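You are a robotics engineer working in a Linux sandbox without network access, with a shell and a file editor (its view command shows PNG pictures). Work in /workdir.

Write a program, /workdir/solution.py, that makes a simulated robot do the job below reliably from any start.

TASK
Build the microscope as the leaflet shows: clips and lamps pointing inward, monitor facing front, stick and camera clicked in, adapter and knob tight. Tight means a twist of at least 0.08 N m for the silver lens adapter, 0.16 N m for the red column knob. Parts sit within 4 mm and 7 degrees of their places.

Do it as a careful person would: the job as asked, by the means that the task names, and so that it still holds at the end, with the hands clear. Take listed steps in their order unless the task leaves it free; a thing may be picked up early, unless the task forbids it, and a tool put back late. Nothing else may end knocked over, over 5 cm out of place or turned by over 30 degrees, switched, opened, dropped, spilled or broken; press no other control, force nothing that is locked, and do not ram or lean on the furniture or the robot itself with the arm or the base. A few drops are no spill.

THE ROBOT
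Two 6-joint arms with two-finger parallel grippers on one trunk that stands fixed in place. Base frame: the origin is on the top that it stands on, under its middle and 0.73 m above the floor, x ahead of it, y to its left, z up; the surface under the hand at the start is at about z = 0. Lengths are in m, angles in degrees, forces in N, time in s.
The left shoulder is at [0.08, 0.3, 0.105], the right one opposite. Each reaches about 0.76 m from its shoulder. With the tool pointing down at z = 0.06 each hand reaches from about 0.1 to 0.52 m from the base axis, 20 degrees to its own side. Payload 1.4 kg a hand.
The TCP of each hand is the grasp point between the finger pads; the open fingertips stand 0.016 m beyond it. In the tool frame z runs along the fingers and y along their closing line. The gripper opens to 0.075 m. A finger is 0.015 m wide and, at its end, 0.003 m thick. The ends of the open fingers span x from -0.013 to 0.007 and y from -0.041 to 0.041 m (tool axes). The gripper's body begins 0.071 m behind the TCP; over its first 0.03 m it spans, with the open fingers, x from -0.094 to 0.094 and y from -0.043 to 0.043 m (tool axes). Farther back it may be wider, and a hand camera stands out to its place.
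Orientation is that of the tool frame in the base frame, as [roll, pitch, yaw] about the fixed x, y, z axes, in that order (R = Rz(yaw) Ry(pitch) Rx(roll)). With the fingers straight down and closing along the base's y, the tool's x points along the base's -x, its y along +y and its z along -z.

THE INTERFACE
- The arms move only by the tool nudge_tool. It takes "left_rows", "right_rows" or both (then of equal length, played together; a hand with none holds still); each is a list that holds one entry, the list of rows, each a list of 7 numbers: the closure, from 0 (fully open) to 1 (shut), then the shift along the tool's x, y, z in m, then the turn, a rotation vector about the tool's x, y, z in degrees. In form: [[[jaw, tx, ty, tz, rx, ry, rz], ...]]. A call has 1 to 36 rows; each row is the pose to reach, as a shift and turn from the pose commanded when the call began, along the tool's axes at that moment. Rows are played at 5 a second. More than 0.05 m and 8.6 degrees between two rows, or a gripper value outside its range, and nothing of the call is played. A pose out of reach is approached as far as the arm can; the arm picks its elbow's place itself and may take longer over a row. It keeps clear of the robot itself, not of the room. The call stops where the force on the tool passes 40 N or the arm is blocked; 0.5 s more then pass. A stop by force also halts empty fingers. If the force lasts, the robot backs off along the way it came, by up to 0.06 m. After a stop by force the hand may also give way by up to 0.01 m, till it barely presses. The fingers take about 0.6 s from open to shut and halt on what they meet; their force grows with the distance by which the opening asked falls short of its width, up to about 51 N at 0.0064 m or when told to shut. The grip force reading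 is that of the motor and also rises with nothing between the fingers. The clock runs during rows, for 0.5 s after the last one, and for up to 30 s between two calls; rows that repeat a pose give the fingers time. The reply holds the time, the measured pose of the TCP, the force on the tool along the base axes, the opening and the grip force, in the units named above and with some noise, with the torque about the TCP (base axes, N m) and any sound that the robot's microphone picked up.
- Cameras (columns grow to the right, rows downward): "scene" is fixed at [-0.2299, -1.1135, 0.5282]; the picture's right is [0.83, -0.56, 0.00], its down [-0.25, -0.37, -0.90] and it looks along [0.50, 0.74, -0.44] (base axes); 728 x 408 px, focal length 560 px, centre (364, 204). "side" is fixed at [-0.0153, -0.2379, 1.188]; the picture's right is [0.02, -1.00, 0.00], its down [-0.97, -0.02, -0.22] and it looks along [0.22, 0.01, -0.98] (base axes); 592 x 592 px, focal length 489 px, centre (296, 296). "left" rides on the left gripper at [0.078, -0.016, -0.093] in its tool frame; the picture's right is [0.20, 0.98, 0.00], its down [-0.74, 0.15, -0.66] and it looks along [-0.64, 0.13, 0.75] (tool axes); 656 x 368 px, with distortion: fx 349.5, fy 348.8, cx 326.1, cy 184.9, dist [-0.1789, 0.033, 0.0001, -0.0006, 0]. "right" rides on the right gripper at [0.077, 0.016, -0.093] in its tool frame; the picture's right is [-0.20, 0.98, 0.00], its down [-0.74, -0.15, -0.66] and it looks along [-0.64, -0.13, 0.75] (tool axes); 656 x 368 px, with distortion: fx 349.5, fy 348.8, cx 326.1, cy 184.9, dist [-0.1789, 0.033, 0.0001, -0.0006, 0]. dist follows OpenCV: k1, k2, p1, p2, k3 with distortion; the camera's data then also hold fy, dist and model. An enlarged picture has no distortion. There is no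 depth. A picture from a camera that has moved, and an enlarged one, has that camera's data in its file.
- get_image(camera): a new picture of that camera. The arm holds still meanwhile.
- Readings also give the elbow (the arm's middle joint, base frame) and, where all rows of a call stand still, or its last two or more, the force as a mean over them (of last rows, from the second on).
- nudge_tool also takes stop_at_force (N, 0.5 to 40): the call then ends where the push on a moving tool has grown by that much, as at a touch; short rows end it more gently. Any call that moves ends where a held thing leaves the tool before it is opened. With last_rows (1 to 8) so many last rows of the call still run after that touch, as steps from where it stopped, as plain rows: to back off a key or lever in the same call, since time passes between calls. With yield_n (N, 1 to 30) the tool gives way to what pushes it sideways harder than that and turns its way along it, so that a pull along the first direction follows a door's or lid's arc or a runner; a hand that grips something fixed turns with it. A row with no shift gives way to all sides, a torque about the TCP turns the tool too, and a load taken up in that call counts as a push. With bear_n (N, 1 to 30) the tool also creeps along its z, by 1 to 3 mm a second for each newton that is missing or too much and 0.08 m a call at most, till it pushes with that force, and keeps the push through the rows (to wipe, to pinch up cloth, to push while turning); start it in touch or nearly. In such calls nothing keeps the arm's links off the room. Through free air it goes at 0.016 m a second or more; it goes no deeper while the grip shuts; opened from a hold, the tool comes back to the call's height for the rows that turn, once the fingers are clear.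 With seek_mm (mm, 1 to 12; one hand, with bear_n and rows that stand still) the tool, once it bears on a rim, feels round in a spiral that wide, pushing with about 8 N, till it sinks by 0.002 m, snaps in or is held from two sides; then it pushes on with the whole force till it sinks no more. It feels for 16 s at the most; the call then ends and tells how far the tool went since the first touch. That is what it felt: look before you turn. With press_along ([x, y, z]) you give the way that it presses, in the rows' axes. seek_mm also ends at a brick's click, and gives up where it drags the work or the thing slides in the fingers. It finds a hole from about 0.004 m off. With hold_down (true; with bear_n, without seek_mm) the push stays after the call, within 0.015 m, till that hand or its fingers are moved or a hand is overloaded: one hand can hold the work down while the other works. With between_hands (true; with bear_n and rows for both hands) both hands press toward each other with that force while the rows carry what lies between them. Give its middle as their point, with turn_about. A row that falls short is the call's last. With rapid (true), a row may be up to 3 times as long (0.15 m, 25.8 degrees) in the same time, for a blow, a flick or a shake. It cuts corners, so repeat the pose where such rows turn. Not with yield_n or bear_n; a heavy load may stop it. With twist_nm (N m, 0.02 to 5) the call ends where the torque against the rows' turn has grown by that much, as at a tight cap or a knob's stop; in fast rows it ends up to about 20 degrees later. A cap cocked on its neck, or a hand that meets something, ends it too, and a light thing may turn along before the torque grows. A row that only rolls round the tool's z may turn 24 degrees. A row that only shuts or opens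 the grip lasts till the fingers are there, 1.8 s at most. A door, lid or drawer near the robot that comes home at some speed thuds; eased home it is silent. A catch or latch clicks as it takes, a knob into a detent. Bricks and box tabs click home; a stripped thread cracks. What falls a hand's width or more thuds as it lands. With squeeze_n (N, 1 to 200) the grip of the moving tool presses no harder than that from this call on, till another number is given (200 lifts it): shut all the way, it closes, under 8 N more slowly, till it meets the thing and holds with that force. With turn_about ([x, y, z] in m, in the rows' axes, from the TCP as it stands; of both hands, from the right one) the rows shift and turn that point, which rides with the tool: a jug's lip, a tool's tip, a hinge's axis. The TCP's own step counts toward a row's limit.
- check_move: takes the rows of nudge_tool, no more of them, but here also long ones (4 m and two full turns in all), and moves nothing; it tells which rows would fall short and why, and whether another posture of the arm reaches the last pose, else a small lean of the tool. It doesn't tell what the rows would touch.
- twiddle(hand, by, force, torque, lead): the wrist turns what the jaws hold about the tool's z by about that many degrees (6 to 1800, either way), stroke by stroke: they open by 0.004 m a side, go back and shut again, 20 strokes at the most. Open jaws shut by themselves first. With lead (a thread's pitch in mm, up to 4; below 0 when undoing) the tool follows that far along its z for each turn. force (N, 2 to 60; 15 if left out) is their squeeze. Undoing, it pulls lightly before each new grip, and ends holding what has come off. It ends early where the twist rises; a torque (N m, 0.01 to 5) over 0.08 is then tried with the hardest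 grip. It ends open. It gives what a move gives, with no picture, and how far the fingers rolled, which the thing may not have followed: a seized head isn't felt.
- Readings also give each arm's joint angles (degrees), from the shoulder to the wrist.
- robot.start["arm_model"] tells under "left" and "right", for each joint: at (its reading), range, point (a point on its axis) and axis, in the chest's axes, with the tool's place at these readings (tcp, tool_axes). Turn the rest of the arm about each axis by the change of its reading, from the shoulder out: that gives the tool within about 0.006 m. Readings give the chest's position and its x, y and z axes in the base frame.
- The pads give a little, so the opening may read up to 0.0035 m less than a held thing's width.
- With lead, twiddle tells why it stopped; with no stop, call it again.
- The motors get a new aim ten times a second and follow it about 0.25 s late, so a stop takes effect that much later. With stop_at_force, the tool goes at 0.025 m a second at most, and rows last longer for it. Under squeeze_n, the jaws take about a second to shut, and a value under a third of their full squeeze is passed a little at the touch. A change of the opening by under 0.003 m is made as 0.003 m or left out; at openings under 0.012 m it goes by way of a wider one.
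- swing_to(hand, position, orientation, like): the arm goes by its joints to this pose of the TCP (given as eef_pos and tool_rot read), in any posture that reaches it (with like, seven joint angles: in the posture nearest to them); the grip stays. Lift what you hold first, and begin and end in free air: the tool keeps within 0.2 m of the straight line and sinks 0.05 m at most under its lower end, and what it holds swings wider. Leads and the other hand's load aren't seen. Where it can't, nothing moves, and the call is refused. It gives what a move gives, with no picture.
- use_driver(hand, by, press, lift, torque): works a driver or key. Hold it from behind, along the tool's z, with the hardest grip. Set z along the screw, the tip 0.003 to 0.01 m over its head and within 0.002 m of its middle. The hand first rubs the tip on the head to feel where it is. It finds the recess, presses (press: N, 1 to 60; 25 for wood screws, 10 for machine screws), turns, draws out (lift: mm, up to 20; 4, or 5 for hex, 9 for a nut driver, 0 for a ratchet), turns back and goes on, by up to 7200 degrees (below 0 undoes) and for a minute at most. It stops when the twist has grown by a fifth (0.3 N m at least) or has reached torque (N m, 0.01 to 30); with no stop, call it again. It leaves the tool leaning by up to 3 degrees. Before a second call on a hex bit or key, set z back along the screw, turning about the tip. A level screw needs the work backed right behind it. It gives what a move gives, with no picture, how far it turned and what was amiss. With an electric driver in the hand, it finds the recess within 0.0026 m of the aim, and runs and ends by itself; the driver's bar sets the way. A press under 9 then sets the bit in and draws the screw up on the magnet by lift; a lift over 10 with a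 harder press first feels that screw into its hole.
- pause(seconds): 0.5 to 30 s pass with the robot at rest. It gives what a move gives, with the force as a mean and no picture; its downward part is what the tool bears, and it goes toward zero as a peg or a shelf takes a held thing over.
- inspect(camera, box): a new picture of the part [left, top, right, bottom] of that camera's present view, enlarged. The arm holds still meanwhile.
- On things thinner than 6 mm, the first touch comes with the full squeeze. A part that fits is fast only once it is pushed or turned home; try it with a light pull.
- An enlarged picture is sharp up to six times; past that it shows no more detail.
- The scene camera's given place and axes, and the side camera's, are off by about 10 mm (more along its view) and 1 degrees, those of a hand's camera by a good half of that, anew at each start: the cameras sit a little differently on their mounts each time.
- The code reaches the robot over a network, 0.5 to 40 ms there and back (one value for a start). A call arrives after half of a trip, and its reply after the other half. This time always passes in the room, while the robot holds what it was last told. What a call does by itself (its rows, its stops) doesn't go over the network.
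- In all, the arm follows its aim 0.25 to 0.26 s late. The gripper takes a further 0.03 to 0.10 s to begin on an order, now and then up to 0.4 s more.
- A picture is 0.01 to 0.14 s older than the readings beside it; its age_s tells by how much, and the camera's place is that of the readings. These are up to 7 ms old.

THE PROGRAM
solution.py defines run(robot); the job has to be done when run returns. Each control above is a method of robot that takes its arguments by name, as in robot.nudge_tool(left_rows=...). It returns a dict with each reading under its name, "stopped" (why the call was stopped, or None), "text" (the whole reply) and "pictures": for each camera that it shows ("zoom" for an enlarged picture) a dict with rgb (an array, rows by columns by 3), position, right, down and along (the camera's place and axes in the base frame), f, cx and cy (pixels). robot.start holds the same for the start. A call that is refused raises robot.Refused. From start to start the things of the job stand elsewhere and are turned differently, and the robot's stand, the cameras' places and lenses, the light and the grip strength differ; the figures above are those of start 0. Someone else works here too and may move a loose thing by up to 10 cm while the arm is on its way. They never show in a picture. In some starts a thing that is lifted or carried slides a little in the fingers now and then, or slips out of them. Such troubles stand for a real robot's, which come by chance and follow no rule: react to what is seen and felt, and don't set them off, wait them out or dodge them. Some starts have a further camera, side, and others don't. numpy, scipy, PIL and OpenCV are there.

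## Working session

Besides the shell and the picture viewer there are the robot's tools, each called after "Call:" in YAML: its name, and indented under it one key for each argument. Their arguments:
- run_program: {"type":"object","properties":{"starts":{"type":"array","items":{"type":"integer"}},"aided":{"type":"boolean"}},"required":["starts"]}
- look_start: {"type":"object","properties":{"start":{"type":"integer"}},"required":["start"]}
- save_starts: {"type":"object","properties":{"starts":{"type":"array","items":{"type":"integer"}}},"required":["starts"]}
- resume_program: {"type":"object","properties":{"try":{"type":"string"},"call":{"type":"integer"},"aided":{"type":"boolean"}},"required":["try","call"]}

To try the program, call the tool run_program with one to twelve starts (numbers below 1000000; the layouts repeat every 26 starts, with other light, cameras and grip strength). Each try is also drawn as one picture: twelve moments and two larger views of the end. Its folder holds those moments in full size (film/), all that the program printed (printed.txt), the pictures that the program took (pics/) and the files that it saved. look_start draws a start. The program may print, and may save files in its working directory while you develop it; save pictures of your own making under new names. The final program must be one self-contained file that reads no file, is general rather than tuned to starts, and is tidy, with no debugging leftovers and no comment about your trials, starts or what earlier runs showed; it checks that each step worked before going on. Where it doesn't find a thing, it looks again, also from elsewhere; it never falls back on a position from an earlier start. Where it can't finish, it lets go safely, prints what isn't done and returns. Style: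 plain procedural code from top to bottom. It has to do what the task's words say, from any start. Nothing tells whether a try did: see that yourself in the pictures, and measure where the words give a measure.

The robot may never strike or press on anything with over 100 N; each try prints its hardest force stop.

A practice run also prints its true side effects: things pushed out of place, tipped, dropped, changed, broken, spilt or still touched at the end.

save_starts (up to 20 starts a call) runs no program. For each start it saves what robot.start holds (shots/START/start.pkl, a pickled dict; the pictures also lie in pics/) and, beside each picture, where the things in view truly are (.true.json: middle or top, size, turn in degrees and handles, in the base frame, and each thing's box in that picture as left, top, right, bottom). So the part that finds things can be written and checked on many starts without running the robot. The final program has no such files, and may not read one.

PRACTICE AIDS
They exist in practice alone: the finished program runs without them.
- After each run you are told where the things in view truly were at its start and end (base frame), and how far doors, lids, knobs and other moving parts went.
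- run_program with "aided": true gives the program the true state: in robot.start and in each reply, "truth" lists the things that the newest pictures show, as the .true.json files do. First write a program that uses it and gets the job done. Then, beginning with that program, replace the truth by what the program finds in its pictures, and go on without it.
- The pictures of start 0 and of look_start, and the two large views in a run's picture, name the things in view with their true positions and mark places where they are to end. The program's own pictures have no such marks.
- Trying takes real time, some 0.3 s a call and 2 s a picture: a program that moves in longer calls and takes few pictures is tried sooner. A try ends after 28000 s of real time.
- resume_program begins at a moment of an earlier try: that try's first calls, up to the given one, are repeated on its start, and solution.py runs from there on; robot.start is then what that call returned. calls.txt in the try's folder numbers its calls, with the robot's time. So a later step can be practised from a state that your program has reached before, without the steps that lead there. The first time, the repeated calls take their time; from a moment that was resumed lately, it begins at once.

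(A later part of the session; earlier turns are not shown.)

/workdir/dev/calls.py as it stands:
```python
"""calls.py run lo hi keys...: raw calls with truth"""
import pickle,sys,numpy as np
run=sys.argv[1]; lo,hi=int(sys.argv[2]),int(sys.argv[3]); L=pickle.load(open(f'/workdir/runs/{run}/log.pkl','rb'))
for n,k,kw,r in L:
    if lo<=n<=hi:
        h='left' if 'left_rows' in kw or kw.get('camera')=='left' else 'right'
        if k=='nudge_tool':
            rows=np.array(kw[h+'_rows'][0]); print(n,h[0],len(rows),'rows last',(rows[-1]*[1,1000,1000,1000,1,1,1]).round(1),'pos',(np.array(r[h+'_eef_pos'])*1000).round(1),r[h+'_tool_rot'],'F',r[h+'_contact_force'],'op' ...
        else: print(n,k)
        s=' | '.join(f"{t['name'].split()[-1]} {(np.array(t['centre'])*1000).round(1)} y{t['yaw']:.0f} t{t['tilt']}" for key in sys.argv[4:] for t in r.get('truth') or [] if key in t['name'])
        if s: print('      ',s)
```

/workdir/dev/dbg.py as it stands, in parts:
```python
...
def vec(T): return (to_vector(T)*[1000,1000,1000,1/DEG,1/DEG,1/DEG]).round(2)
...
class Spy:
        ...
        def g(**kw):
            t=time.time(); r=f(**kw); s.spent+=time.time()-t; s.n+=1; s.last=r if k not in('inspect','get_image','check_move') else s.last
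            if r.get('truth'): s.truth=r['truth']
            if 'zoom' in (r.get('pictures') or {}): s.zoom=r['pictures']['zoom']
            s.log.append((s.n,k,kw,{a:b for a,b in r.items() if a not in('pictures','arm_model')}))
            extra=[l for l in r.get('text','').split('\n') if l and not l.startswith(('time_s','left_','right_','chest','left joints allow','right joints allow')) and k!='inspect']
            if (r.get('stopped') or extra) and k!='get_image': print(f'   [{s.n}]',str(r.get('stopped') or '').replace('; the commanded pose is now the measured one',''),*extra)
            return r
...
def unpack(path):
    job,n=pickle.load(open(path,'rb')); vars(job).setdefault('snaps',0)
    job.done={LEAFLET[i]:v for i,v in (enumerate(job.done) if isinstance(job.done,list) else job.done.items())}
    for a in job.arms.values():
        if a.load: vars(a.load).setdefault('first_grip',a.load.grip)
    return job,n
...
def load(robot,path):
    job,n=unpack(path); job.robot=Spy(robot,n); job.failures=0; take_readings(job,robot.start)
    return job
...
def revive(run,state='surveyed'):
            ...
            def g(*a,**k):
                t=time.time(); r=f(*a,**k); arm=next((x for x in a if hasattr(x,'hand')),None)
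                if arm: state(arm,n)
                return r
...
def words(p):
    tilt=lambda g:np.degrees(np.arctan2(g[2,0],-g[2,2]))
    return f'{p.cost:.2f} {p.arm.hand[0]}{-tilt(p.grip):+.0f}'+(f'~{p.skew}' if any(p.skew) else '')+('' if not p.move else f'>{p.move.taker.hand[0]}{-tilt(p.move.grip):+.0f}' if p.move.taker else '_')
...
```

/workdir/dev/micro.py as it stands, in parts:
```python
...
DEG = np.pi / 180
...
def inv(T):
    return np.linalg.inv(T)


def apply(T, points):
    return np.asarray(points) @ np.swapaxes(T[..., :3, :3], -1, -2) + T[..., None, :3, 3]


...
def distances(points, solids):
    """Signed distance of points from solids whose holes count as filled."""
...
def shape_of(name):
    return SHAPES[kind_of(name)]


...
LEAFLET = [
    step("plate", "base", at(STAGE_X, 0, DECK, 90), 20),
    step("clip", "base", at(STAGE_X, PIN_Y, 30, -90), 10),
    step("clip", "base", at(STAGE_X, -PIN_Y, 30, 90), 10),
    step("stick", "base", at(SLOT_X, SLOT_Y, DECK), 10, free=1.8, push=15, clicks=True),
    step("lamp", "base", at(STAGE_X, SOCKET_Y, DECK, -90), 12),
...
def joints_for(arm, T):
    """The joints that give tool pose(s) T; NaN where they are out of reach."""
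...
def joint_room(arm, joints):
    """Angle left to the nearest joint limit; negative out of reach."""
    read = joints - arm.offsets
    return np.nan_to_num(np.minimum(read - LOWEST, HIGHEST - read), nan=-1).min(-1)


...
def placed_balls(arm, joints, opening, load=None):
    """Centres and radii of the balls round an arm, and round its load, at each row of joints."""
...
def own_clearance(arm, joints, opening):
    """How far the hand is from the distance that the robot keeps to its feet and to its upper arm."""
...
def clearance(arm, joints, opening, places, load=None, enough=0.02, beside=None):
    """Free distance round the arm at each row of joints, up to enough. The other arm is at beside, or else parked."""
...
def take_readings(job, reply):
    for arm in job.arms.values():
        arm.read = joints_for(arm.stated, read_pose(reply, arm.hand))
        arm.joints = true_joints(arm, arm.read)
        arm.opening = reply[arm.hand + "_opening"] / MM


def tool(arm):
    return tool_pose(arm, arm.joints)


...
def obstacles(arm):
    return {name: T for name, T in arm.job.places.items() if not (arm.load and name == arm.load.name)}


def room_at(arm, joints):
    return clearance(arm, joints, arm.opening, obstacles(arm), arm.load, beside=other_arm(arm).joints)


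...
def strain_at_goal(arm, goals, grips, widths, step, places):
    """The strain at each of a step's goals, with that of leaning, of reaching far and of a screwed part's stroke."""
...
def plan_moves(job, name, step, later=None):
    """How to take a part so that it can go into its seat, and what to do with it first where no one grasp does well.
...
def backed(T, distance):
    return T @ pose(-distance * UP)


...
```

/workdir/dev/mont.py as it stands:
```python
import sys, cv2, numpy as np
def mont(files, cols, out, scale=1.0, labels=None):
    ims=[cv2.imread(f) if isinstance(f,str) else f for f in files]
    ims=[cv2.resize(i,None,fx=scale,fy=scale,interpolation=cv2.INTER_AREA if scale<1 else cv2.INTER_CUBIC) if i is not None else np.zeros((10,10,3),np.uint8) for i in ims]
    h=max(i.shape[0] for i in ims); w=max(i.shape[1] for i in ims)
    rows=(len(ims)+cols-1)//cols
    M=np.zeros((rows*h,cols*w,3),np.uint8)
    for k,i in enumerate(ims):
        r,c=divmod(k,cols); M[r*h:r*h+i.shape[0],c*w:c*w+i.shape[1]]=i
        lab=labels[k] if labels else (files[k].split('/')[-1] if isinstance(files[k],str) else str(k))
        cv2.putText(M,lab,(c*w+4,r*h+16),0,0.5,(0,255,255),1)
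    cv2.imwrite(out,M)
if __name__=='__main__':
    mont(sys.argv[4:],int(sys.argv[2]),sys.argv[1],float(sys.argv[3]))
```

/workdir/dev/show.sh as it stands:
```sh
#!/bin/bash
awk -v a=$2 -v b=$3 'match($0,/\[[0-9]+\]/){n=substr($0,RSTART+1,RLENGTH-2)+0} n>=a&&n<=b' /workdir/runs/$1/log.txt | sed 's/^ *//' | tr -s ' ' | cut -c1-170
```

```bash
cd /workdir; grep -l "pop" runs/*/log.txt | while read f; do echo $f $(grep "heard.*pop" $f | sed 's/  */ /g' | cut -c1-40 | tr '\n' ' '); done | cut -c1-200; python3 dev/calls.py 037_start31 1317 1323 right_eef_pos right_tool_rot right_contact_force right_wrist_torque right_opening | cut -c1-200; python3 dev/calls.py 037_start31 984 992 left_eef_pos left_tool_rot left_contact_force left_wrist_torque left_opening | cut -c1-200
```

```text
runs/028_start5/log.txt [548] heard: pop
runs/029_start5/log.txt [675] the right forearm leant on someth
runs/030_start5/log.txt [771] heard: pop
runs/034_start12/log.txt [1149] heard: pop
runs/037_start31/log.txt [989] heard: pop, thud [1283] heard: pop [1322] heard: pop
1317 r 4 rows last [ 1.   9.4  1.8  7.  -1.3  3.2  0.4] pos [ 282.7 -272.5  190.7] [177.8, 17.5, -152.0] F [2.3, 1.1, 5.2] op 0.041   t 2310.9
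1318 r 4 rows last [ 1.   9.3  1.6  7.5 -1.2  3.6  0.6] pos [ 282.4 -273.1  189.2] [177.8, 17.1, -152.0] F [-0.4, 1.0, 9.0] op 0.041   t 2312.2
1319 r 4 rows last [ 1.   6.4  0.9  5.4 -0.7  2.3  0.4] pos [ 282.5 -272.9  188.2] [177.7, 16.7, -151.8] F [0.9, 1.5, 14.1] op 0.041   t 2313.6
1320 r 4 rows last [ 1.   5.1  1.   5.  -0.8  2.2  0.3] pos [ 282.4 -273.6  186.5] [177.6, 16.2, -152.0] F [0.3, 1.5, 18.3] op 0.041  snap t 2314.9
1321 r 4 rows last [  1.  -23.3  -5.5 -20.3   3.1  -8.4  -1.3] pos [ 283.2 -273.1  188.5] [177.7, 16.8, -152.0] F [-0.8, 1.4, 4.6] op 0.041   t 2316.2
1322 r 3 rows last [0.2 0.  0.  0.  0.  0.  0. ] pos [ 282.2 -273.8  187.6] [177.5, 16.6, -152.1] F [-0.1, 0.8, 0.0] op 0.0577  pop t 2317.6
1323 r 4 rows last [  0.2  -3.3   0.8 -39.2  -0.1  -1.5  -0.4] pos [ 274.9 -278.2  220.9] [177.8, 16.8, -151.7] F [-2.5, 0.8, -2.6] op 0.0577   t 2318.9
984 l 1 rows last [ 1.  -4.8  3.8 -1.9 -0.3 -0.1  0.1] pos [ 375.3 -316.8  295.4] [47.1, 82.0, -43.4] F [-5.8, 8.2, -5.3] op 0.0137   t 1692.5
985 l 1 rows last [ 1.  -1.1 -1.5  2.3 -0.3 -0.5  0.4] pos [ 374.7 -318.5  294.2] [47.6, 82.0, -42.9] F [-6.8, 10.3, -4.2] op 0.0137   t 1693.2
986 inspect
987 inspect
988 l 3 rows last [  1.  -14.   -3.3  -3.2  -0.1  -1.4   0.9] pos [ 374.  -318.7  294.2] [46.2, 81.3, -44.0] F [8.6, -10.3, 2.4] op 0.0137   t 1695.5
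989 l 18 rows last [ 1.  48.3  0.4 -1.4  1.6  6.1 -5. ] pos [ 376.2 -321.   276.4] [52.5, 85.2, -38.8] F [-7.3, 11.6, -4.0] op 0.0137  pop, thud t 1699.6
990 l 4 rows last [ 1.  66.3 -4.  -2.5  0.2  9.1 -6.6] pos [ 375.4 -323.3  272. ] [54.4, 86.3, -37.1] F [1.6, -3.2, 6.3] op 0.0137   t 1701.0
991 l 3 rows last [  1.  -80.7  -4.4  -7.   -0.2 -10.2   7.6] pos [ 375.8 -322.9  275.9] [51.3, 86.1, -40.1] F [1.8, -2.5, 2.7] op 0.0137 stopped in row 2 (left hand): the force on the tool changed by
992 l 4 rows last [ 1.  53.9 -2.9 -2.   0.2  7.1 -5.1] pos [ 374.5 -323.4  271.1] [49.9, 86.3, -41.7] F [-4.6, 6.3, 1.4] op 0.0137   t 1704.8
```

```bash
cd /workdir; ls runs/037_start31/fits | awk -F_ '$1>=977 && $1<=997' | tr '\n' ' '; ls runs/037_start31/film | head -20
```

```text
0977_monitor.jpg 0980_monitor.jpg 0981_bracket.jpg 0986_monitor.jpg 0987_bracket.jpg 0996_bracket.jpg 0997_monitor.jpg 00_0s.png
01_81s.png
02_144s.png
03_329s.png
04_622s.png
05_861s.png
06_1177s.png
07_1450s.png
08_1906s.png
09_2405s.png
10_2517s.png
11_2547s.png
```

```bash
cd /workdir; for x in "028_start5 548" "030_start5 771" "034_start12 1149"; do set -- $x; echo == $1; sh dev/show.sh $1 $(($2-6)) $(($2+1)) | grep -v " 0\.[0-9]* d=" | head -14; done; python3 dev/calls.py 034_start12 1146 1150 | cut -c1-200
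```

```text
== 028_start5
[542] press 10 r tool [ 284.88 -271.38 193.07] q [ 6. -12. 10. -13. -6. -22.] F [0.5, -0.1, 9.9] M [-0.01, -0.19, 0.0] open 40.9 t 931.0
[543] press 14 r tool [ 284.7 -271.68 192.05] q [ 6. -12. 10. -13. -6. -22.] F [-0.1, -0.2, 13.1] M [0.02, -0.2, 0.0] open 40.9 t 932.3
[544] press 18 r tool [ 284.33 -271.06 191.24] q [ 6. -12. 10. -13. -6. -22.] F [-0.7, -0.2, 16.7] M [0.04, -0.23, 0.02] open 40.9 t 933.6
[545] heard: snap
[545] press 22 r tool [ 284.58 -271.45 188.6 ] q [ 6. -11. 10. -13. -6. -22.] F [-0.2, -0.1, 18.1] M [0.09, -0.44, 0.04] open 40.9 t 935.0
[545] click_in True
[548] heard: pop
== 030_start5
[771] heard: pop
side [-0.3, -2.7, 2.1] [-4.52 5.63 1.13] [350. 0. 1. 0. 0. 0. 1.] [0. 0. 0. 0. 0. 0. 0.] pop
down [1.6, 1.2, 6.2] [5.43 1.63 3.38] [0. 1. 1. 0. 0. 0. 0.] [0. 0. 0. 0. 0. 0. 0.] 
up [-3.7, 1.0, -2.6] [0.01 0.36 0.1 ] [ 0. 0. -1. 0. 0. 0. 0.] [0. 0. 0. 0. 0. 0. 0.] 
dither [-2.0, -0.3, 0.7] [ 0.01 0.22 -0.01] [0. 0. 0. 0. 0. 0. 0.] [0. 0. 0. 0. 0. 0. 0.] 
plain [-1.9, -0.2, 0.4] [ 0.02 -0.36 0. ] [0. 0. 0. 0. 0. 0. 0.] [0. 0. 0. 0. 0. 0. 0.] 
side [3.9, 1.0, 1.1] [20.72 3.98 -4.8 ] [0. 0. 0. 0. 0. 0. 0.] [0. 0. 0. 0. 0. 0. 0.] 
down [-1.2, -0.2, 5.0] [4.67 2.25 5.46] [0. 1. 1. 0. 0. 0. 0.] [0. 0. 0. 0. 0. 0. 0.] 
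up [-0.5, 0.1, 0.7] [-0.08 -0.13 -0.08] [0. 0. 0. 0. 0. 0. 0.] [0. 0. 0. 0. 0. 0. 0.] 
dither [0.3, 0.2, 2.5] [ 0. 0. -0.] [0. 0. 0. 0. 0. 0. 0.] [0. 0. 0. 0. 0. 0. 0.] 
plain -26,0 -15,0 0,0 0,0 0,0 0,0 1,0 0,0 58,16 0,0
side 0,0 0,0 0,0 0,0 0,0 0,0 0,0 0,0 -10,0pop 0,0
down -30,0 -1,-42 0,0 0,0 0,0 0,0 0,0 -1,0 0,0 0,0
up -12,-9 13,0 0,0 0,0 0,0 0,0 0,0 0,0 0,0 0,0
== 034_start12
[1143] load False [-2.2 -0. 1.3 0.3 -0.4 0. ]
[1146] wiped [-3.9 2.5 18.6 1.3 0.9 -0.5] [-3.3, 5.4, 0.1] q [ -61. 58. -51. -100. 30. -3.]
[1149] heard: pop
[1149] wiped [-2.1 3.6 15.8 1.5 0.9 -0.1] [-5.2, 8.1, 0.3] q [ -61. 59. -51. -100. 30. -3.]
[1150] engage True [-2.3 2.8 -3.7 2. 1.2 -0.1]
1146 l 18 rows last [ 1.  31.7 -0.5 -2.6  0.9  5.5 -4. ] pos [ 331.4 -363.6  254.9] [-7.6, 85.8, -98.7] F [-3.3, 5.4, 0.1] op 0.0136   t 1958.7
1147 l 4 rows last [ 1.  54.3 -3.6 -5.1 -0.8  8.4 -5. ] pos [ 330.1 -364.   250.2] [-11.1, 86.0, -102.3] F [3.9, -7.6, 5.7] op 0.0136   t 1960.0
1148 l 4 rows last [  1.  -62.4  -6.9  -5.5   0.3  -9.3   5.5] pos [ 331.5 -363.   254.7] [-4.8, 85.3, -95.9] F [5.6, -9.9, 3.5] op 0.0136   t 1961.5
1149 l 18 rows last [ 1.  12.3  7.1  2.4  0.4  0.9 -0.6] pos [ 334.8 -363.9  252.3] [-7.1, 86.0, -97.8] F [-5.2, 8.1, 0.3] op 0.0136  pop t 1965.6
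1150 l 4 rows last [ 1.  53.3 -2.3 -6.4 -1.2  8.6 -5. ] pos [ 332.9 -364.1  250.2] [-13.1, 86.5, -103.8] F [2.9, -3.8, 5.6] op 0.0136   t 1966.9
```

```bash
cd /workdir; python3 dev/mont.py /tmp/m.jpg 2 0.8 runs/037_start31/fits/0981_bracket.jpg runs/037_start31/fits/0987_bracket.jpg runs/037_start31/fits/1324_adapter.jpg runs/037_start31/fits/1332_adapter.jpg runs/037_start31/fits/1338_trouble.jpg runs/037_start31/film/11_2547s.png
```

```text
[ WARN:0@0.014] global loadsave.cpp:275 findDecoder imread_('runs/037_start31/fits/1338_trouble.jpg'): can't open/read file: check file path/integrity
```

View /tmp/m.jpg

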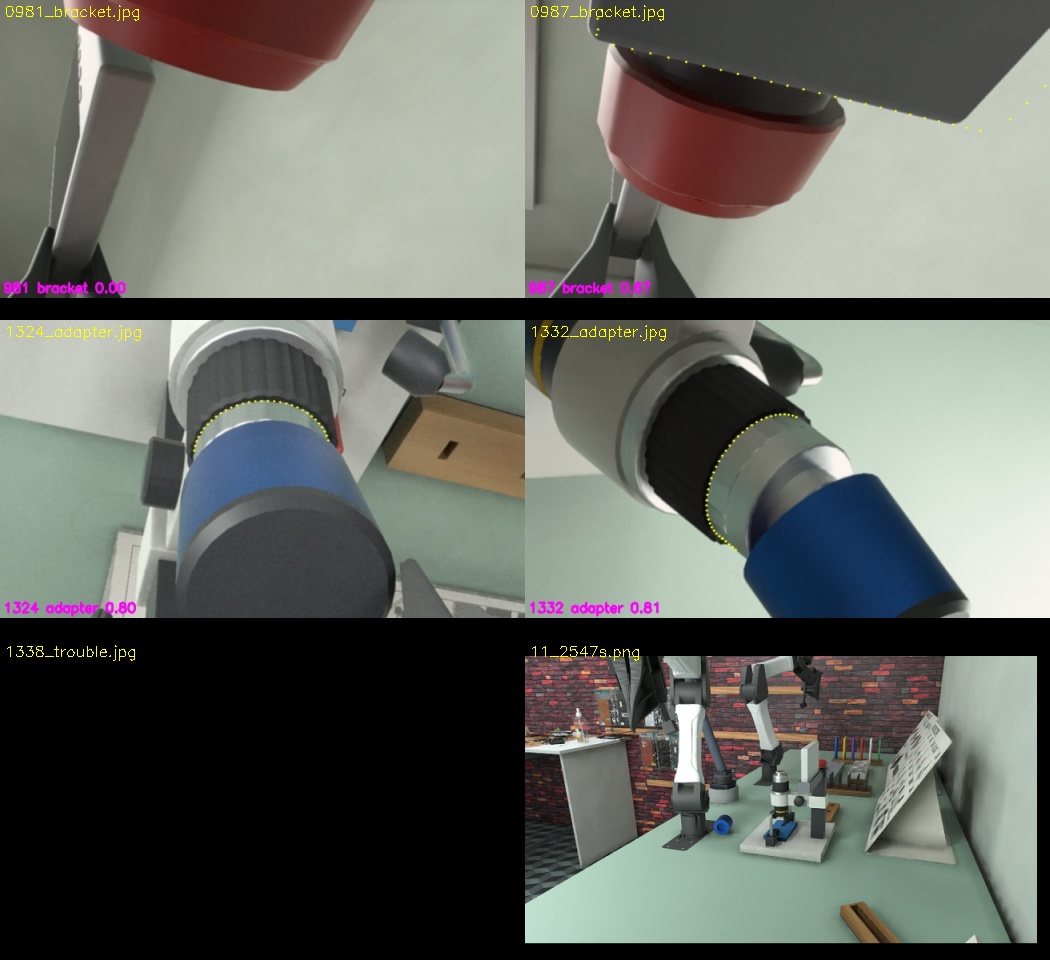

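```bash
cd /workdir; for r in runs/03[3-7]_*; do echo $(basename $r) $(awk '/===== monitor/{f=1} f' $r/log.txt | grep "PLAN monitor" | sed 's/.*PLAN monitor//' | tr '\n' '|') $(awk '/===== monitor/{f=1} f' $r/log.txt | grep -c "wiped"); done | cut -c1-200
cat > dev/mg.py <<'E'
from dbg import *
import glob
for f in sorted(glob.glob('/workdir/runs/03[3-7]_*/held14.pkl')):
    job,n=unpack(f); arm=next(a for a in job.arms.values() if a.load)
    if arm.load.name!='monitor': continue
    step=LEAFLET[-1]; goals=job.places['bracket']@step.seats; job.failures=0
    c=strain_at_goal(arm,goals,arm.load.grip[None],np.array([14.]),step,obstacles(arm))[:,0]; g=goals[c.argmin()]
    q=joints_for(arm,g@inv(arm.load.pose))
    out={}
    for o in ('camera','knob','bracket','lens','adapter'):
        ce,ra=placed_balls(arm,q,14); d=distances(apply(inv(job.places[o]),ce),shape_of(o).solids)-ra; out[o]=(round(d.min()*1000,1),int(d.argmin()))
    print(f.split('/')[3],arm.hand,c.round(2),(q/DEG).round(0),out, vec(arm.load.grip)[:3].round(0))
E
cd dev; python3 mg.py | cut -c1-260
```

```text
033_start8 0
034_start12 1.10 r+36_| 0.65 r+0>l+96| 0.00 l+96| 0.00 l+96| 3
034_start13 0.65 r+0>l+96| 0.00 l+96| 1
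034_start14 1.83 r+72~(14, 0)_| 0.65 r+0>l+96| 0.00 l+96| 0.00 l+96| 2
034_start16 1.38 r+42_| 0.65 r+0>l+96| 0.00 l+96| 0.00 l+96| 1
034_start17 0
034_start19 1.10 r+42_| 0.65 r+0>l+96| 0.00 l+96| 1
034_start37 inf l+102| inf l+102| inf l+102| inf l+102| inf l+102| inf l+102| inf l+102| inf l+102| 0
034_start47 0.63 r+0>l+60| 0.00 l+60| 5
035_start9 0.88 r+36| 1
036_start22 0.71 r+48~(7, 0)| 0.19 r+48| 2
036_start23 0
036_start24 0.37 r+48| 2
036_start25 0
036_start28 0
036_start29 0.55 r+48| 2
036_start41 0.58 r+36| 1
036_start63 1.27 r-60~(7, 0)_| 0.45 r+36| 1
037_start31 1.56 r+30_| 1.10 r+0>l+96| 0.47 l+95| 9
037_start46 0.54 r+42_| 0.08 l+66| 2
037_start49 1.58 r+48~(21, 0)| 1
037_start51 0.50 r+48| 1
037_start52 0
037_start53 0.05 r+42| 2
037_start54 0.27 r+36| inf l-180>r+60| inf l-180>r+54| inf l-180>r+60| inf l-180>r+60| inf l-180>r+60| inf l-180| inf l-180>r+60| 0
037_start62 0.51 r+30_| 0.06 r+48| 1
034_start12 left [0.6  0.72 0.7  0.8  0.76] [ -61.   57.  -43. -108.   28.   -3.] {'camera': (np.float64(36.7), 36), 'knob': (np.float64(5.7), 99), 'bracket': (np.float64(18.6), 37), 'lens': (np.float64(49.0), 46), 'adapter': (np.float64(56.8), 46)} [-0. 49. 4
034_start13 left [0.58 0.7  0.67 0.77 0.74] [ -61.   57.  -43. -108.   28.   -3.] {'camera': (np.float64(36.2), 36), 'knob': (np.float64(7.2), 38), 'bracket': (np.float64(19.5), 38), 'lens': (np.float64(47.2), 46), 'adapter': (np.float64(54.3), 46)} [-0. 49. 4
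034_start14 left [0.62 0.73 0.71 0.82 0.77] [ -61.   58.  -46. -106.   29.   -2.] {'camera': (np.float64(37.2), 36), 'knob': (np.float64(7.1), 99), 'bracket': (np.float64(19.5), 38), 'lens': (np.float64(49.2), 46), 'adapter': (np.float64(56.7), 46)} [-0. 49. 4
034_start16 left [0.62 0.74 0.71 0.87 0.77] [ -61.   60.  -46. -109.   29.   -4.] {'camera': (np.float64(35.4), 36), 'knob': (np.float64(6.0), 38), 'bracket': (np.float64(18.0), 38), 'lens': (np.float64(46.0), 46), 'adapter': (np.float64(53.8), 46)} [-0. 49. 4
034_start19 left [0.58 0.69 0.67 0.77 0.73] [ -61.   57.  -44. -107.   29.   -2.] {'camera': (np.float64(36.4), 36), 'knob': (np.float64(7.5), 38), 'bracket': (np.float64(19.7), 37), 'lens': (np.float64(48.4), 46), 'adapter': (np.float64(55.5), 46)} [-0. 49. 4
034_start47 left [0.   0.1  0.1  0.17 0.17] [-43.  30. -29. -46.  38.  31.] {'camera': (np.float64(49.6), 36), 'knob': (np.float64(15.1), 79), 'bracket': (np.float64(6.3), 48), 'lens': (np.float64(83.9), 46), 'adapter': (np.float64(79.4), 90)} [-0. 49. 32.]
035_start9 right [ inf  inf 1.32  inf 0.72] [-19.   1.  -2. -15.  31.  68.] {'camera': (np.float64(74.5), 46), 'knob': (np.float64(20.3), 46), 'bracket': (np.float64(5.9), 48), 'lens': (np.float64(107.7), 46), 'adapter': (np.float64(98.3), 46)} [ -0. -36.  34.
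036_start22 right [0.96  inf 0.31  inf 0.19] [-13.  -5.   3. -15.  45.  72.] {'camera': (np.float64(71.1), 46), 'knob': (np.float64(7.7), 46), 'bracket': (np.float64(24.3), 48), 'lens': (np.float64(99.4), 46), 'adapter': (np.float64(91.4), 46)} [ -0. -35.  53.
036_start24 right [1.01  inf 0.34  inf 0.19] [-14.  -4.   1. -15.  43.  71.] {'camera': (np.float64(72.7), 46), 'knob': (np.float64(12.8), 46), 'bracket': (np.float64(23.4), 48), 'lens': (np.float64(103.0), 46), 'adapter': (np.float64(94.5), 46)} [ -0. -35.  5
036_start29 right [ inf  inf 0.74  inf 0.37] [-13.  -2.  -0. -15.  43.  72.] {'camera': (np.float64(72.4), 46), 'knob': (np.float64(12.7), 46), 'bracket': (np.float64(23.6), 48), 'lens': (np.float64(102.7), 46), 'adapter': (np.float64(94.2), 46)} [ -0. -35.  5
036_start41 right [ inf  inf 0.83  inf 0.42] [-20.  -0.  -1. -15.  30.  68.] {'camera': (np.float64(75.8), 46), 'knob': (np.float64(21.2), 46), 'bracket': (np.float64(5.0), 48), 'lens': (np.float64(109.0), 46), 'adapter': (np.float64(99.7), 46)} [ -0. -36.  34
036_start63 right [ inf  inf 0.66  inf 0.29] [-17.   8.  -9. -13.  31.  70.] {'camera': (np.float64(74.4), 46), 'knob': (np.float64(19.2), 46), 'bracket': (np.float64(3.8), 48), 'lens': (np.float64(107.1), 46), 'adapter': (np.float64(97.9), 46)} [ -0. -36.  34
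037_start46 left [0.   0.1  0.1  0.19 0.17] [-46.  32. -34. -53.  38.  23.] {'camera': (np.float64(46.6), 46), 'knob': (np.float64(7.7), 46), 'bracket': (np.float64(13.0), 46), 'lens': (np.float64(70.7), 46), 'adapter': (np.float64(62.9), 46)} [-0.  7. 67.]
037_start49 right [ inf  inf 0.7   inf 0.35] [-14.  -2.  -1. -14.  43.  72.] {'camera': (np.float64(73.8), 46), 'knob': (np.float64(15.6), 46), 'bracket': (np.float64(27.3), 48), 'lens': (np.float64(105.1), 46), 'adapter': (np.float64(96.4), 46)} [ -0. -35.  5
037_start51 right [ inf  inf 0.66  inf 0.33] [-13.  -3.   0. -15.  44.  72.] {'camera': (np.float64(72.9), 46), 'knob': (np.float64(13.7), 46), 'bracket': (np.float64(26.8), 48), 'lens': (np.float64(103.5), 46), 'adapter': (np.float64(95.0), 46)} [ -0. -35.  5
037_start53 right [0.   0.1  0.1  0.36 0.17] [ 46.  23. -33. -25. -30. -34.] {'camera': (np.float64(107.1), 51), 'knob': (np.float64(79.9), 52), 'bracket': (np.float64(41.6), 48), 'lens': (np.float64(135.3), 47), 'adapter': (np.float64(128.1), 51)} [-0. -6. 70
037_start62 right [0.   0.14 0.1  0.51 0.17] [  8.  -1.  -3. -20. -47. -58.] {'camera': (np.float64(107.5), 51), 'knob': (np.float64(80.7), 52), 'bracket': (np.float64(40.5), 48), 'lens': (np.float64(134.3), 47), 'adapter': (np.float64(127.9), 47)} [-0. -7. 69
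```

```bash
cd /workdir; grep -n ">>\|=====\|heard\|found again\|PLAN" runs/037_start54/log.txt | cut -c1-150 | tail -32 | head -22; n=$(grep "PLAN monitor" runs/037_start54/log.txt | head -1 | sed 's/ *\[\([0-9]*\)\].*/\1/'); sh dev/show.sh 037_start54 $n $((n+32)) | head -50;  n=$(grep "PLAN monitor" runs/037_start54/log.txt | sed -n 2p | sed 's/ *\[\([0-9]*\)\].*/\1/'); sh dev/show.sh 037_start54 $n $((n+8)) | head -24
```

```text
453:   [442] PLAN lens 0.03 r+24
495:===== adapter 830.1 1067
497:   [472] PLAN adapter 0.02 r+12
603:===== camera 1045.1 1664
605:   [599] PLAN monitor 0.73 r+42_
630:   [620] PLAN camera 0.02 r+18
667:   [647]  heard: snap
675:===== short sleeve 1137.1 1883
677:   [652] PLAN short sleeve 0.10 r+24
719:===== bracket 1178.0 1992
721:   [684] PLAN bracket 0.71 r+42
763:===== knob 1225.3 2106
765:   [714] PLAN knob 0.03 r+24
896:===== monitor 1594.0 3269
898:   [900] PLAN monitor 0.27 r+36
900:[903] >> Fitting the monitor: the monitor is not where it was.
927:[923] found again monitor [ 427. -406.    7.   76.  -62.   76.] err=[-7.1 37.7 39.9] tilt=[ 10.  -56.4] yaw=-48.0
928:   [923] PLAN monitor inf l-180>r+60
929:[923] >> Fitting the monitor: no grasp leads the monitor to its seat.
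954:   [930] PLAN monitor inf l-180>r+54
955:[930] >> Fitting the monitor: no grasp leads the monitor to its seat.
980:   [937] PLAN monitor inf l-180>r+60
[599] r adapter 0.37 d=[ 0.2 0.4 -0.3 0. 0.3 -0. ] err=[ 0.7 -0.6 1.2] tilt=[-1.8 0.7] yaw=0.0
[599] r adapter 0.38 d=[-0. 0.4 -0.6 0.5 0.4 -0.1] err=[ 0.7 -0.8 0.9] tilt=[-1.4 0.9] yaw=0.0
[599] on parent adapter [ 0.2 0.4 -0.3 0. 0.3 -0. ]
[599] GAP adapter 0.17 err=[ 0.1 -1.2 0.4] tilt=[-1.8 -0. ] yaw=0.0
===== camera 1045.1 1664
[599] saved before10
[599] PLAN monitor 0.73 r+42_
[602] r monitor 0.45 d=[ 0.4 -4.8 0.2 -0.2 -0.1 -0.4] err=[ 0.8 -4.6 0.2] tilt=[-0.1 0.1] yaw=-0.4
[604] r monitor 0.45 d=[-0.1 -0.6 -0.3 -0.1 0.1 0. ] err=[ 0.6 -5.1 -0.2] tilt=[-0. 0.2] yaw=-0.4
[608] r monitor 0.40 d=[ 0.2 3.1 -1. 1.3 -0.1 0.1] err=[ 0.8 -3.3 -0.9] tilt=[-0.2 -0.9] yaw=-0.2
[608] r monitor 0.40 d=[ 0.2 3.1 -1. 1.3 -0.1 0.1] err=[ 0.8 -3.3 -0.9] tilt=[-0.2 -0.9] yaw=-0.2
[608] r monitor 0.39 d=[ 0.1 3. 7.8 1.3 -0.1 0.1] err=[ 0.7 -3.3 -1. ] tilt=[-0.2 -1. ] yaw=-0.2
[608] r monitor 0.18 d=[ 0. 1.1 0. -0.5 -0. 0.1] err=[ 0.3 -5.2 -17.8] tilt=[0.2 0.9] yaw=-0.2
[608] r monitor 0.40 d=[ 0.2 3.4 -1.1 1.4 -0.1 0. ] err=[ 0.8 -2.9 -0.9] tilt=[-0.2 -1. ] yaw=-0.3
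[608] load True [ 1.9 0. -0.3 -0.2 1.3 0. ]
[608] close_on r tool [ 501.28 -584.76 75.03] q [-25. 49. -39. -23. 41. 69.] F [3.5, -1.4, 1.5] M [0.03, 0.03, -0.03] open 13.4 t 1079.1
[611] r stand 0.70 d=[ 1.5 -2.3 1. -0.2 -0. -0.4] 
[611] r stand 0.33 d=[ 0.6 2.3 -1.6 23.9 0.4 1.1] 
[612] r monitor 0.45 d=[-0.4 0.6 -0.2 0.1 0.1 0.1] err=[ 1.7 -1.4 1. ] tilt=[-0.4 -1.6] yaw=-0.2
[612] r monitor 0.45 d=[-0.4 3.3 -1.2 1.4 0.1 0.2] err=[ 1.7 -1.6 1. ] tilt=[-0.4 -1.5] yaw=-0.1
[612] r monitor 0.45 d=[-0.4 0.7 8.8 0.1 0.1 0.1] err=[ 1.7 -1.5 0.9] tilt=[-0.4 -1.5] yaw=-0.2
[612] r monitor 0.15 d=[-0.3 1.7 0. 0.5 0.1 0.1] err=[ 2.1 -0.3 -16.8] tilt=[-0.5 -2. ] yaw=-0.2
[612] r monitor 0.45 d=[-0.4 0.7 -0.2 0.1 0.2 0.1] err=[ 1.8 -1.2 1. ] tilt=[-0.4 -1.6] yaw=-0.2
[612] load True [ 2.3 -0.3 -0.4 0. 1.4 -0.2]
[612] hover 30
[614] r monitor 0.41 d=[-0. 0.5 0.3 -0.8 0. 0. ] err=[ 0.4 -1.8 0.2] tilt=[-0.6 0.7] yaw=-0.1
[614] r monitor 0.41 d=[-0.1 3.9 -0.9 0.6 0. 0. ] err=[ 0.6 -1.9 0.2] tilt=[-0.6 0.7] yaw=-0.0
[614] r monitor 0.41 d=[-0. 0.5 9.3 -0.8 0. -0. ] err=[ 0.4 -1.8 0.1] tilt=[-0.6 0.7] yaw=-0.1
[614] r monitor 0.16 d=[ 0. 0.6 -0.1 -0.5 -0. 0. ] err=[ 0.3 -1.8 -18.2] tilt=[-0.3 0.5] yaw=-0.1
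[614] r monitor 0.41 d=[-0. 0.6 0.3 -0.8 0. -0. ] err=[ 0.4 -1.8 0.2] tilt=[-0.6 0.7] yaw=-0.1
[614] load True [ 3.2 0. -1.7 0. 0.6 -0. ]
[620] PLAN camera 0.02 r+18
[623] r camera 0.73 d=[-1.6 -2.2 0.9 -0.2 0.1 -0. ] err=[-1.6 -2.8 0.9] tilt=[0.2 0.2] yaw=0.0
[625] r camera 0.76 d=[-0.4 0.4 -0.3 0.1 0.1 -0. ] err=[-1.7 -2.4 0.6] tilt=[0.3 0.1] yaw=0.0
[630] r camera 0.67 d=[ 0.4 0.8 1.9 -0.2 0. 0. ] err=[ 0.4 -1.2 1.4] tilt=[0.4 0.1] yaw=0.0
[630] r camera 0.67 d=[ 0.4 0.8 1.9 -0.2 0. 0. ] err=[ 0.4 -1.2 1.4] tilt=[0.4 0.1] yaw=0.0
[630] r camera 0.42 d=[-0. -1.2 7.6 3. -0.2 0. ] err=[-1.1 -2.7 -1.9] tilt=[-1.6 -2.4] yaw=0.0
[630] r camera 0.11 d=[-0. -0.1 0.3 -0.2 0. -0. ] err=[ -0.5 -1.8 -18.3] tilt=[0.3 0.1] yaw=0.0
[630] r camera 0.68 d=[ 0.4 0.9 1.9 -0.2 0. 0. ] err=[ 0.4 -1.2 1.4] tilt=[0.4 0.1] yaw=0.0
[630] load True [ 0.3 0.4 -2.1 0. -0.2 -0. ]
[630] close_on r tool [ 211.99 -592.37 23.5 ] q [-63. 12. 24. -45. 16. 60.] F [0.1, -1.4, 0.5] M [0.0, 0.0, -0.01] open 40.9 t 1110.0
[900] r knob 0.54 d=[0.5 0. 0. 0.2 0.3 0. ] err=[ 0.8 -0.3 -0.1] tilt=[0.2 0.2] yaw=0.0
[900] r knob 0.55 d=[0.6 0.2 0.1 0.2 0.3 0. ] err=[ 0.6 -0.3 -0. ] tilt=[0.3 0.3] yaw=0.0
[900] on parent knob [0.5 0. 0. 0.2 0.3 0. ]
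[900] GAP knob 0.17 err=[ 0.8 -1. -0. ] tilt=[0. 0.] yaw=0.0
===== monitor 1594.0 3269
[900] saved before14
[900] PLAN monitor 0.27 r+36
[903] r monitor 0.25 d=[-7.3 -0.1 2.8 -0.1 0. 1.8] err=[ 2.9 -1.5 1.8] tilt=[-0.1 0. ] yaw=1.8
[903] >> Fitting the monitor: the monitor is not where it was.
File "/workdir/dev/micro.py", line 2081, in fetch
carry_out(plan)
~~~~~~~~~^^^^^^
File "/workdir/dev/dbg.py", line 121, in g
def g(*a,**k): f(*a,**k); return f0(*a,**k)
~~^^^^^^^^
File "/workdir/dev/micro.py", line 2065, in carry_out
take(plan)
~~~~^^^^^^
File "/workdir/dev/micro.py", line 1752, in take
[903] - l tool [171.52 609.98 323.06] q [ 70. -23. 9. -49. -0. 0.] F [0.2, 0.1, 0.6] M [0.01, -0.04, 0.01] open 0.0 t 1604.7
[903] - r tool [ 473.64 -446.67 92.92] q [-21. 7. 23. -73. -2. -5.] F [-4.2, 1.6, 7.0] M [-0.12, 0.15, -0.02] open 29.7 t 1604.7
[903] saved trouble903
bracket [ 332. -385. 183.] yaw -91.0 tilt 1 | monitor [ 432. -438. 41.] yaw -15.0 tilt 8 | holder [ 500. -584. 9.] yaw -99.0 tilt 0
```

```bash
cd /workdir; python3 dev/calls.py 037_start54 613 620 | cut -c1-170;  python3 dev/calls.py 037_start54 901 904 | cut -c1-170; cat > dev/t1.py <<'E'
from dbg import *
job,n=unpack('/workdir/runs/037_start54/before14.pkl'); job.failures=0
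print(vec(job.places['monitor']))
p=plan_moves(job,'monitor',LEAFLET[-1]); print(words(p)); arm=p.arm
q=joints_for(arm,np.array([backed(p.place@p.grip,b) for b in (0.1,0.07,0.035,0)])); arm.opening=30
print((q/DEG).round(0),joint_room(arm,q)/DEG,room_at(arm,q)*1000, own_clearance(arm,q,30))
for o in job.places: 
    c=clearance(arm,q,30,{o:job.places[o]})
    if c.min()<0.015: print(o,c*1000)
print(vec(p.grip), vec(p.place@p.grip))
E
cd dev; python3 t1.py; grep "monitor" ../runs/037_start54/log.txt | grep -v "\] r" | head -8 | cut -c1-200
```

```text
613 r 20 rows last [  1.   99.9 -89.5 -99.2 -57.8  -0.4 -62.4] pos [ 429.3 -437.2  117.3] [-179.5, 46.9, 165.9] F [0.9, 0.6, 0.9] op 0.0134   t 1088.7
614 inspect
615 r 4 rows last [ 1.  24.4  1.9 25.2 -0.3  1.2  0.4] pos [ 431.5 -436.8   83.9] [-179.9, 46.0, 165.7] F [2.5, -1.3, 1.3] op 0.0134   t 1090.5
616 r 4 rows last [ 1.  19.9  0.5  0.7 -0.1  3.9  0.3] pos [ 430.3 -436.5   80.4] [179.9, 45.5, 165.4] F [2.2, -1.0, 2.5] op 0.0134   t 1091.8
617 r 4 rows last [ 1.   9.3  0.2  1.3 -0.   1.6  0.2] pos [ 430.3 -436.8   80. ] [-180.0, 45.5, 165.4] F [1.4, -1.1, 3.9] op 0.0134   t 1093.2
618 r 4 rows last [  1.  -19.1  -1.4  -2.8   0.3  -3.8  -0.4] pos [ 431.1 -436.4   80.5] [-180.0, 45.7, 165.4] F [0.4, 0.1, 0.5] op 0.0134   t 1094.5
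619 r 3 rows last [0.6 0.  0.  0.  0.  0.  0. ] pos [ 431.  -436.4   80.5] [-180.0, 45.7, 165.4] F [0.9, -0.5, 0.5] op 0.0305   t 1095.8
620 r 4 rows last [  0.6  -7.   -1.2 -38.6   0.3  -1.1  -0.4] pos [ 411.6 -430.8  109.4] [-179.7, 46.7, 165.5] F [1.4, -0.7, 0.3] op 0.0305   t 1097.1
901 r 3 rows last [0.6 0.  0.  0.  0.  0.  0. ] pos [ 317.3 -318.8  242.9] [-179.9, 26.5, 176.9] F [-0.3, 0.2, -0.9] op 0.0297   t 1596.2
902 r 26 rows last [   0.6  -49.  -114.5  221.6    5.5  -13.    10.4] pos [ 474.  -450.6  103.7] [-178.3, 46.8, 166.3] F [-4.2, 1.6, 7.0] op 0.0297   t 1604.7
903 inspect
904 get_image
[ 436.73 -432.39    0.      0.      0.     75.  ]
0.27 r+36
[[-21.  -2.  23. -57.  -4.  -5.]
 [-21.   3.  24. -63.  -3.  -5.]
 [-21.   9.  24. -69.  -3.  -5.]
 [-20.  15.  23. -74.  -3.  -5.]] [56.783 58.94  58.937 60.004] [-14.698  -6.542   8.      5.35 ] [0.166 0.181 0.201 0.213]
monitor [20.     8.058  8.     5.35 ]
bracket [-14.698  -6.542  17.111  20.   ]
[ -0.   -36.27  34.49 106.65 106.65 -34.65] [ 471.77 -441.77   34.49   18.82  142.96   -6.12]
monitor [ 501.17 -584.79    4.96    0.13   -0.04   -8.93] err=[ 1.2  0.2 -0. ] tilt=[-0.  -0.1] yaw=0.1
   [599] PLAN monitor 0.73 r+42_
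===== monitor 1594.0 3269
   [900] PLAN monitor 0.27 r+36
[903] >> Fitting the monitor: the monitor is not where it was.
bracket [ 332. -385.  183.] yaw -91.0 tilt 1 | monitor [ 432. -438.   41.] yaw -15.0 tilt 8 | holder [ 500. -584.    9.] yaw -99.0 tilt 0
[923] found again monitor [ 427. -406.    7.   76.  -62.   76.] err=[-7.1 37.7 39.9] tilt=[ 10.  -56.4] yaw=-48.0
   [923] PLAN monitor inf l-180>r+60
```

```bash
cd /workdir; grep -n ">>\|short\|out of reach\|leant\|stopped" runs/037_start62/log.txt | grep -v "short sleeve\|changed by" | cut -c1-330 | head -14; echo; for f in runs/03[4-7]_*/log.txt; do echo $(basename $(dirname $f)) $(grep "out of reach" $f | sed 's/ *\[\([0-9]*\)\].*/\1/' | tr '\n' ' '); done | cut -c1-200
```

```text
63:[159] >> Fitting the plate: the plate is not where it was.
192:   [257]  right hand out of reach, approached as far as the arm can: row 4 (row 4: the arm would meet the robot's body; short by 0.007 m and 0.0 degrees)
202:   [259]  right hand out of reach, approached as far as the arm can: row 1 (row 1: the arm would meet the robot's body; short by 0.011 m and 7.0 degrees)
210:   [263]  the right forearm leant on something, up to 18 N
211:   [264] stopped in row 5 (right hand): the force on the tool passed its limit at 40 N (the readings are from after the stop) stops so far: 1, the hardest at 40 N stopped in row 5 (right hand): the force on the tool passed its limit at 40 N (the readings are from after the stop); the commanded pose is now the measured one
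212:[264] >> Fitting the clip: the arm was stopped on its way.
225:    raise Trouble("the arm was stopped on its way")
1944:[1202] >> The microscope is built.

034_start12 36 38 40 717 719 720 721 722 723 724 725 1219 1224 1226 1227 1228 1229 1230 1231 1232 1256 1258 1268
034_start13 592
034_start14
034_start16
034_start17 479
034_start19
034_start37
034_start47
035_start9 141 142 143 144 145 146 147 148 150
036_start22
036_start23
036_start24
036_start25
036_start28
036_start29
036_start41
036_start63 245
037_start31
037_start46
037_start49
037_start51
037_start52 17
037_start53 52
037_start54
037_start62 257 259
```

```bash
cd /workdir; sh dev/show.sh 037_start62 244 264 | grep -v " 0\.[0-9]* d=" | head -24; python3 dev/calls.py 037_start62 254 264 | cut -c1-140; for x in "036_start63 245" "037_start52 17" "037_start53 52" "034_start17 479" "034_start13 592"; do set -- $x; grep "\[$2\].*reach" runs/$1/log.txt | cut -c1-220; done; cat > dev/t1.py <<'E'
from dbg import *
job,P,get=revive('037_start62','before1'); L=pickle.load(open('/workdir/runs/037_start62/log.pkl','rb'))
arm=job.arms['right']
for n,k,kw,r in L:
    if 250<=n<=263 and k=='nudge_tool':
        take_readings(job,r); q=arm.joints
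        print(n,(q/DEG).round(0),vec(tool(arm)).round(0),round(own_clearance(arm,q,arm.opening)*1000,1),round(clearance(arm,q,arm.opening,{k:job.places[k] for k in('left foot','mast')},beside=job.arms['left'].joints)*1000,1),(job.arms['left'].joints/DEG).round(0))
E
cd dev; python3 t1.py
```

```text
[255] tongue None
[256] load True [-0.2 -0. -1.8 0. -0.8 0. ]
[256] close_on r tool [122.14 240.99 18.44] q [ 69. 60. -37. -29. -36. 103.] F [-2.1, -2.4, -0.4] M [0.06, -0.01, 0.02] open 13.1 t 547.0
[257] right hand out of reach, approached as far as the arm can: row 4 (row 4: the arm would meet the robot's body; short by 0.007 m and 0.0 degrees)
[258] load True [ 0.6 -0. -2. -0. 0.2 -0. ]
[258] saved held2
[258] seat [-25. -45. 30. 0. 0. 90.]
[258] hover 30
[259] right hand out of reach, approached as far as the arm can: row 1 (row 1: the arm would meet the robot's body; short by 0.011 m and 7.0 degrees)
[260] load True [ 0.6 -0.1 -2.1 -0. 0.4 -0. ]
[263] the right forearm leant on something, up to 18 N
[264] stopped in row 5 (right hand): the force on the tool passed its limit at 40 N (the readings are from after the stop) stops so far: 1, the hardest at 40 N stopped in
[264] >> Fitting the clip: the arm was stopped on its way.
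File "/workdir/dev/dbg.py", line 121, in g
def g(*a,**k): f(*a,**k); return f0(*a,**k)
~~^^^^^^^^
File "/workdir/dev/micro.py", line 1977, in insert
goal = line_up(arm, step, seat, attempt > 1)
File "/workdir/dev/micro.py", line 1842, in line_up
glide(arm, over @ inv(arm.load.pose), within=1.2)
~~~~~^^^^^^^^^^^^^^^^^^^^^^^^^^^^^^^^^^^^^^^^^^^^
File "/workdir/dev/micro.py", line 631, in glide
play_freely(arm, straight_line(arm, goal, step))
~~~~~~~~~~~^^^^^^^^^^^^^^^^^^^^^^^^^^^^^^^^^^^^^
254 r 3 rows last [1. 0. 0. 0. 0. 0. 0.] pos [122.4 240.7  24. ] [-178.1, -36.6, 147.2] F [-2.1, -2.4, -0.4] op 0.0131   t 547.0
255 inspect
256 inspect
257 r 6 rows last [  1.   16.5  -2.5 -24.5   0.4  -0.1   0.3] pos [121.6 236.6  29.5] [-176.4, -36.3, 146.2] F [-1.1, -0.8, -1.1] op 0.0131 
258 inspect
259 r 36 rows last [   1.  -124.5 -138.6 -278.9  -87.    33.7  134.9] pos [121.6 236.7  29.7] [-176.5, -36.3, 146.2] F [-0.9, -0.8, -2.7] op
260 inspect
261 inspect
262 r 36 rows last [   1.  -150.3 -127.1 -115.2  -14.4    6.9   33.4] pos [217.2  42.9  57.7] [-168.1, -41.8, 106.9] F [3.6, 4.5, 0.6] op 0.
263 r 36 rows last [   1.  -149.3  -45.3  -30.    43.5  -35.3 -149.7] pos [154.7 -98.7  16.2] [166.6, 8.8, -100.3] F [-12.8, 2.4, 27.8] op 0
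264 r 27 rows last [  1.  -11.2 -82.9 -71.9  12.3  35.3 -65.3] pos [ 153.  -104.2   19. ] [171.6, 9.9, -77.1] F [-1.7, -1.4, 3.1] op 0.0131 
   [245]  right hand out of reach, approached as far as the arm can: row 1 (row 1: the arm can't take that pose from this posture; short by 0.0 m and 3.0 degrees)
   [17]  left hand out of reach, approached as far as the arm can: row 36 (row 36: the arm would meet the other arm; short by 0.006 m and 4.0 degrees)
   [52]  right hand out of reach, approached as far as the arm can: row 8 (row 8: the arm would meet the other arm; short by 0.004 m and 1.0 degrees)
   [479]  left hand out of reach, approached as far as the arm can: row 14 (row 14: the arm would meet the other arm; short by 0.017 m and 4.0 degrees)
   [592]  right hand out of reach, approached as far as the arm can: row 1 (row 1: the arm would meet the robot's body; short by 0.003 m and 1.0 degrees)
250 [ 69.  60. -37. -30. -36. 103.] [ 123.  243.   18.  -39. -139.  -12.] 6.1 6.1 [ 70. -22.   8. -48.   0.  -0.]
251 [ 69.  60. -37. -30. -36. 103.] [ 122.  243.   18.  -39. -139.  -12.] 5.7 5.7 [ 70. -22.   8. -48.   0.  -0.]
252 [ 69.  60. -37. -30. -36. 103.] [ 123.  243.   18.  -39. -139.  -13.] 6.3 6.3 [ 70. -22.   8. -48.   0.  -0.]
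253 [ 69.  60. -37. -30. -36. 103.] [ 123.  242.   18.  -39. -139.  -12.] 6.4 6.4 [ 70. -22.   8. -48.   0.  -0.]
254 [ 69.  60. -37. -29. -36. 103.] [ 122.  241.   18.  -39. -139.  -12.] 7.2 7.2 [ 70. -22.   8. -48.   0.  -0.]
257 [ 69.  60. -38. -27. -36. 103.] [ 121.  237.   24.  -40. -139.  -10.] 9.3 9.3 [ 70. -22.   8. -48.   0.  -0.]
259 [ 69.  60. -38. -27. -36. 103.] [ 121.  237.   24.  -40. -139.  -10.] 9.2 9.2 [ 70. -22.   8. -48.   1.  -0.]
262 [ 43.  17.  30. -56. -42. 114.] [ 216.   43.   58.  -78. -116.  -21.] 207.9 20.0 [ 70. -22.   8. -48.   0.  -0.]
263 [ 57.   1.  40. -44. -16. -24.] [ 155.  -97.   16.  116. -135.  -25.] 47.5 20.0 [ 70. -22.   8. -48.   1.  -0.]
```

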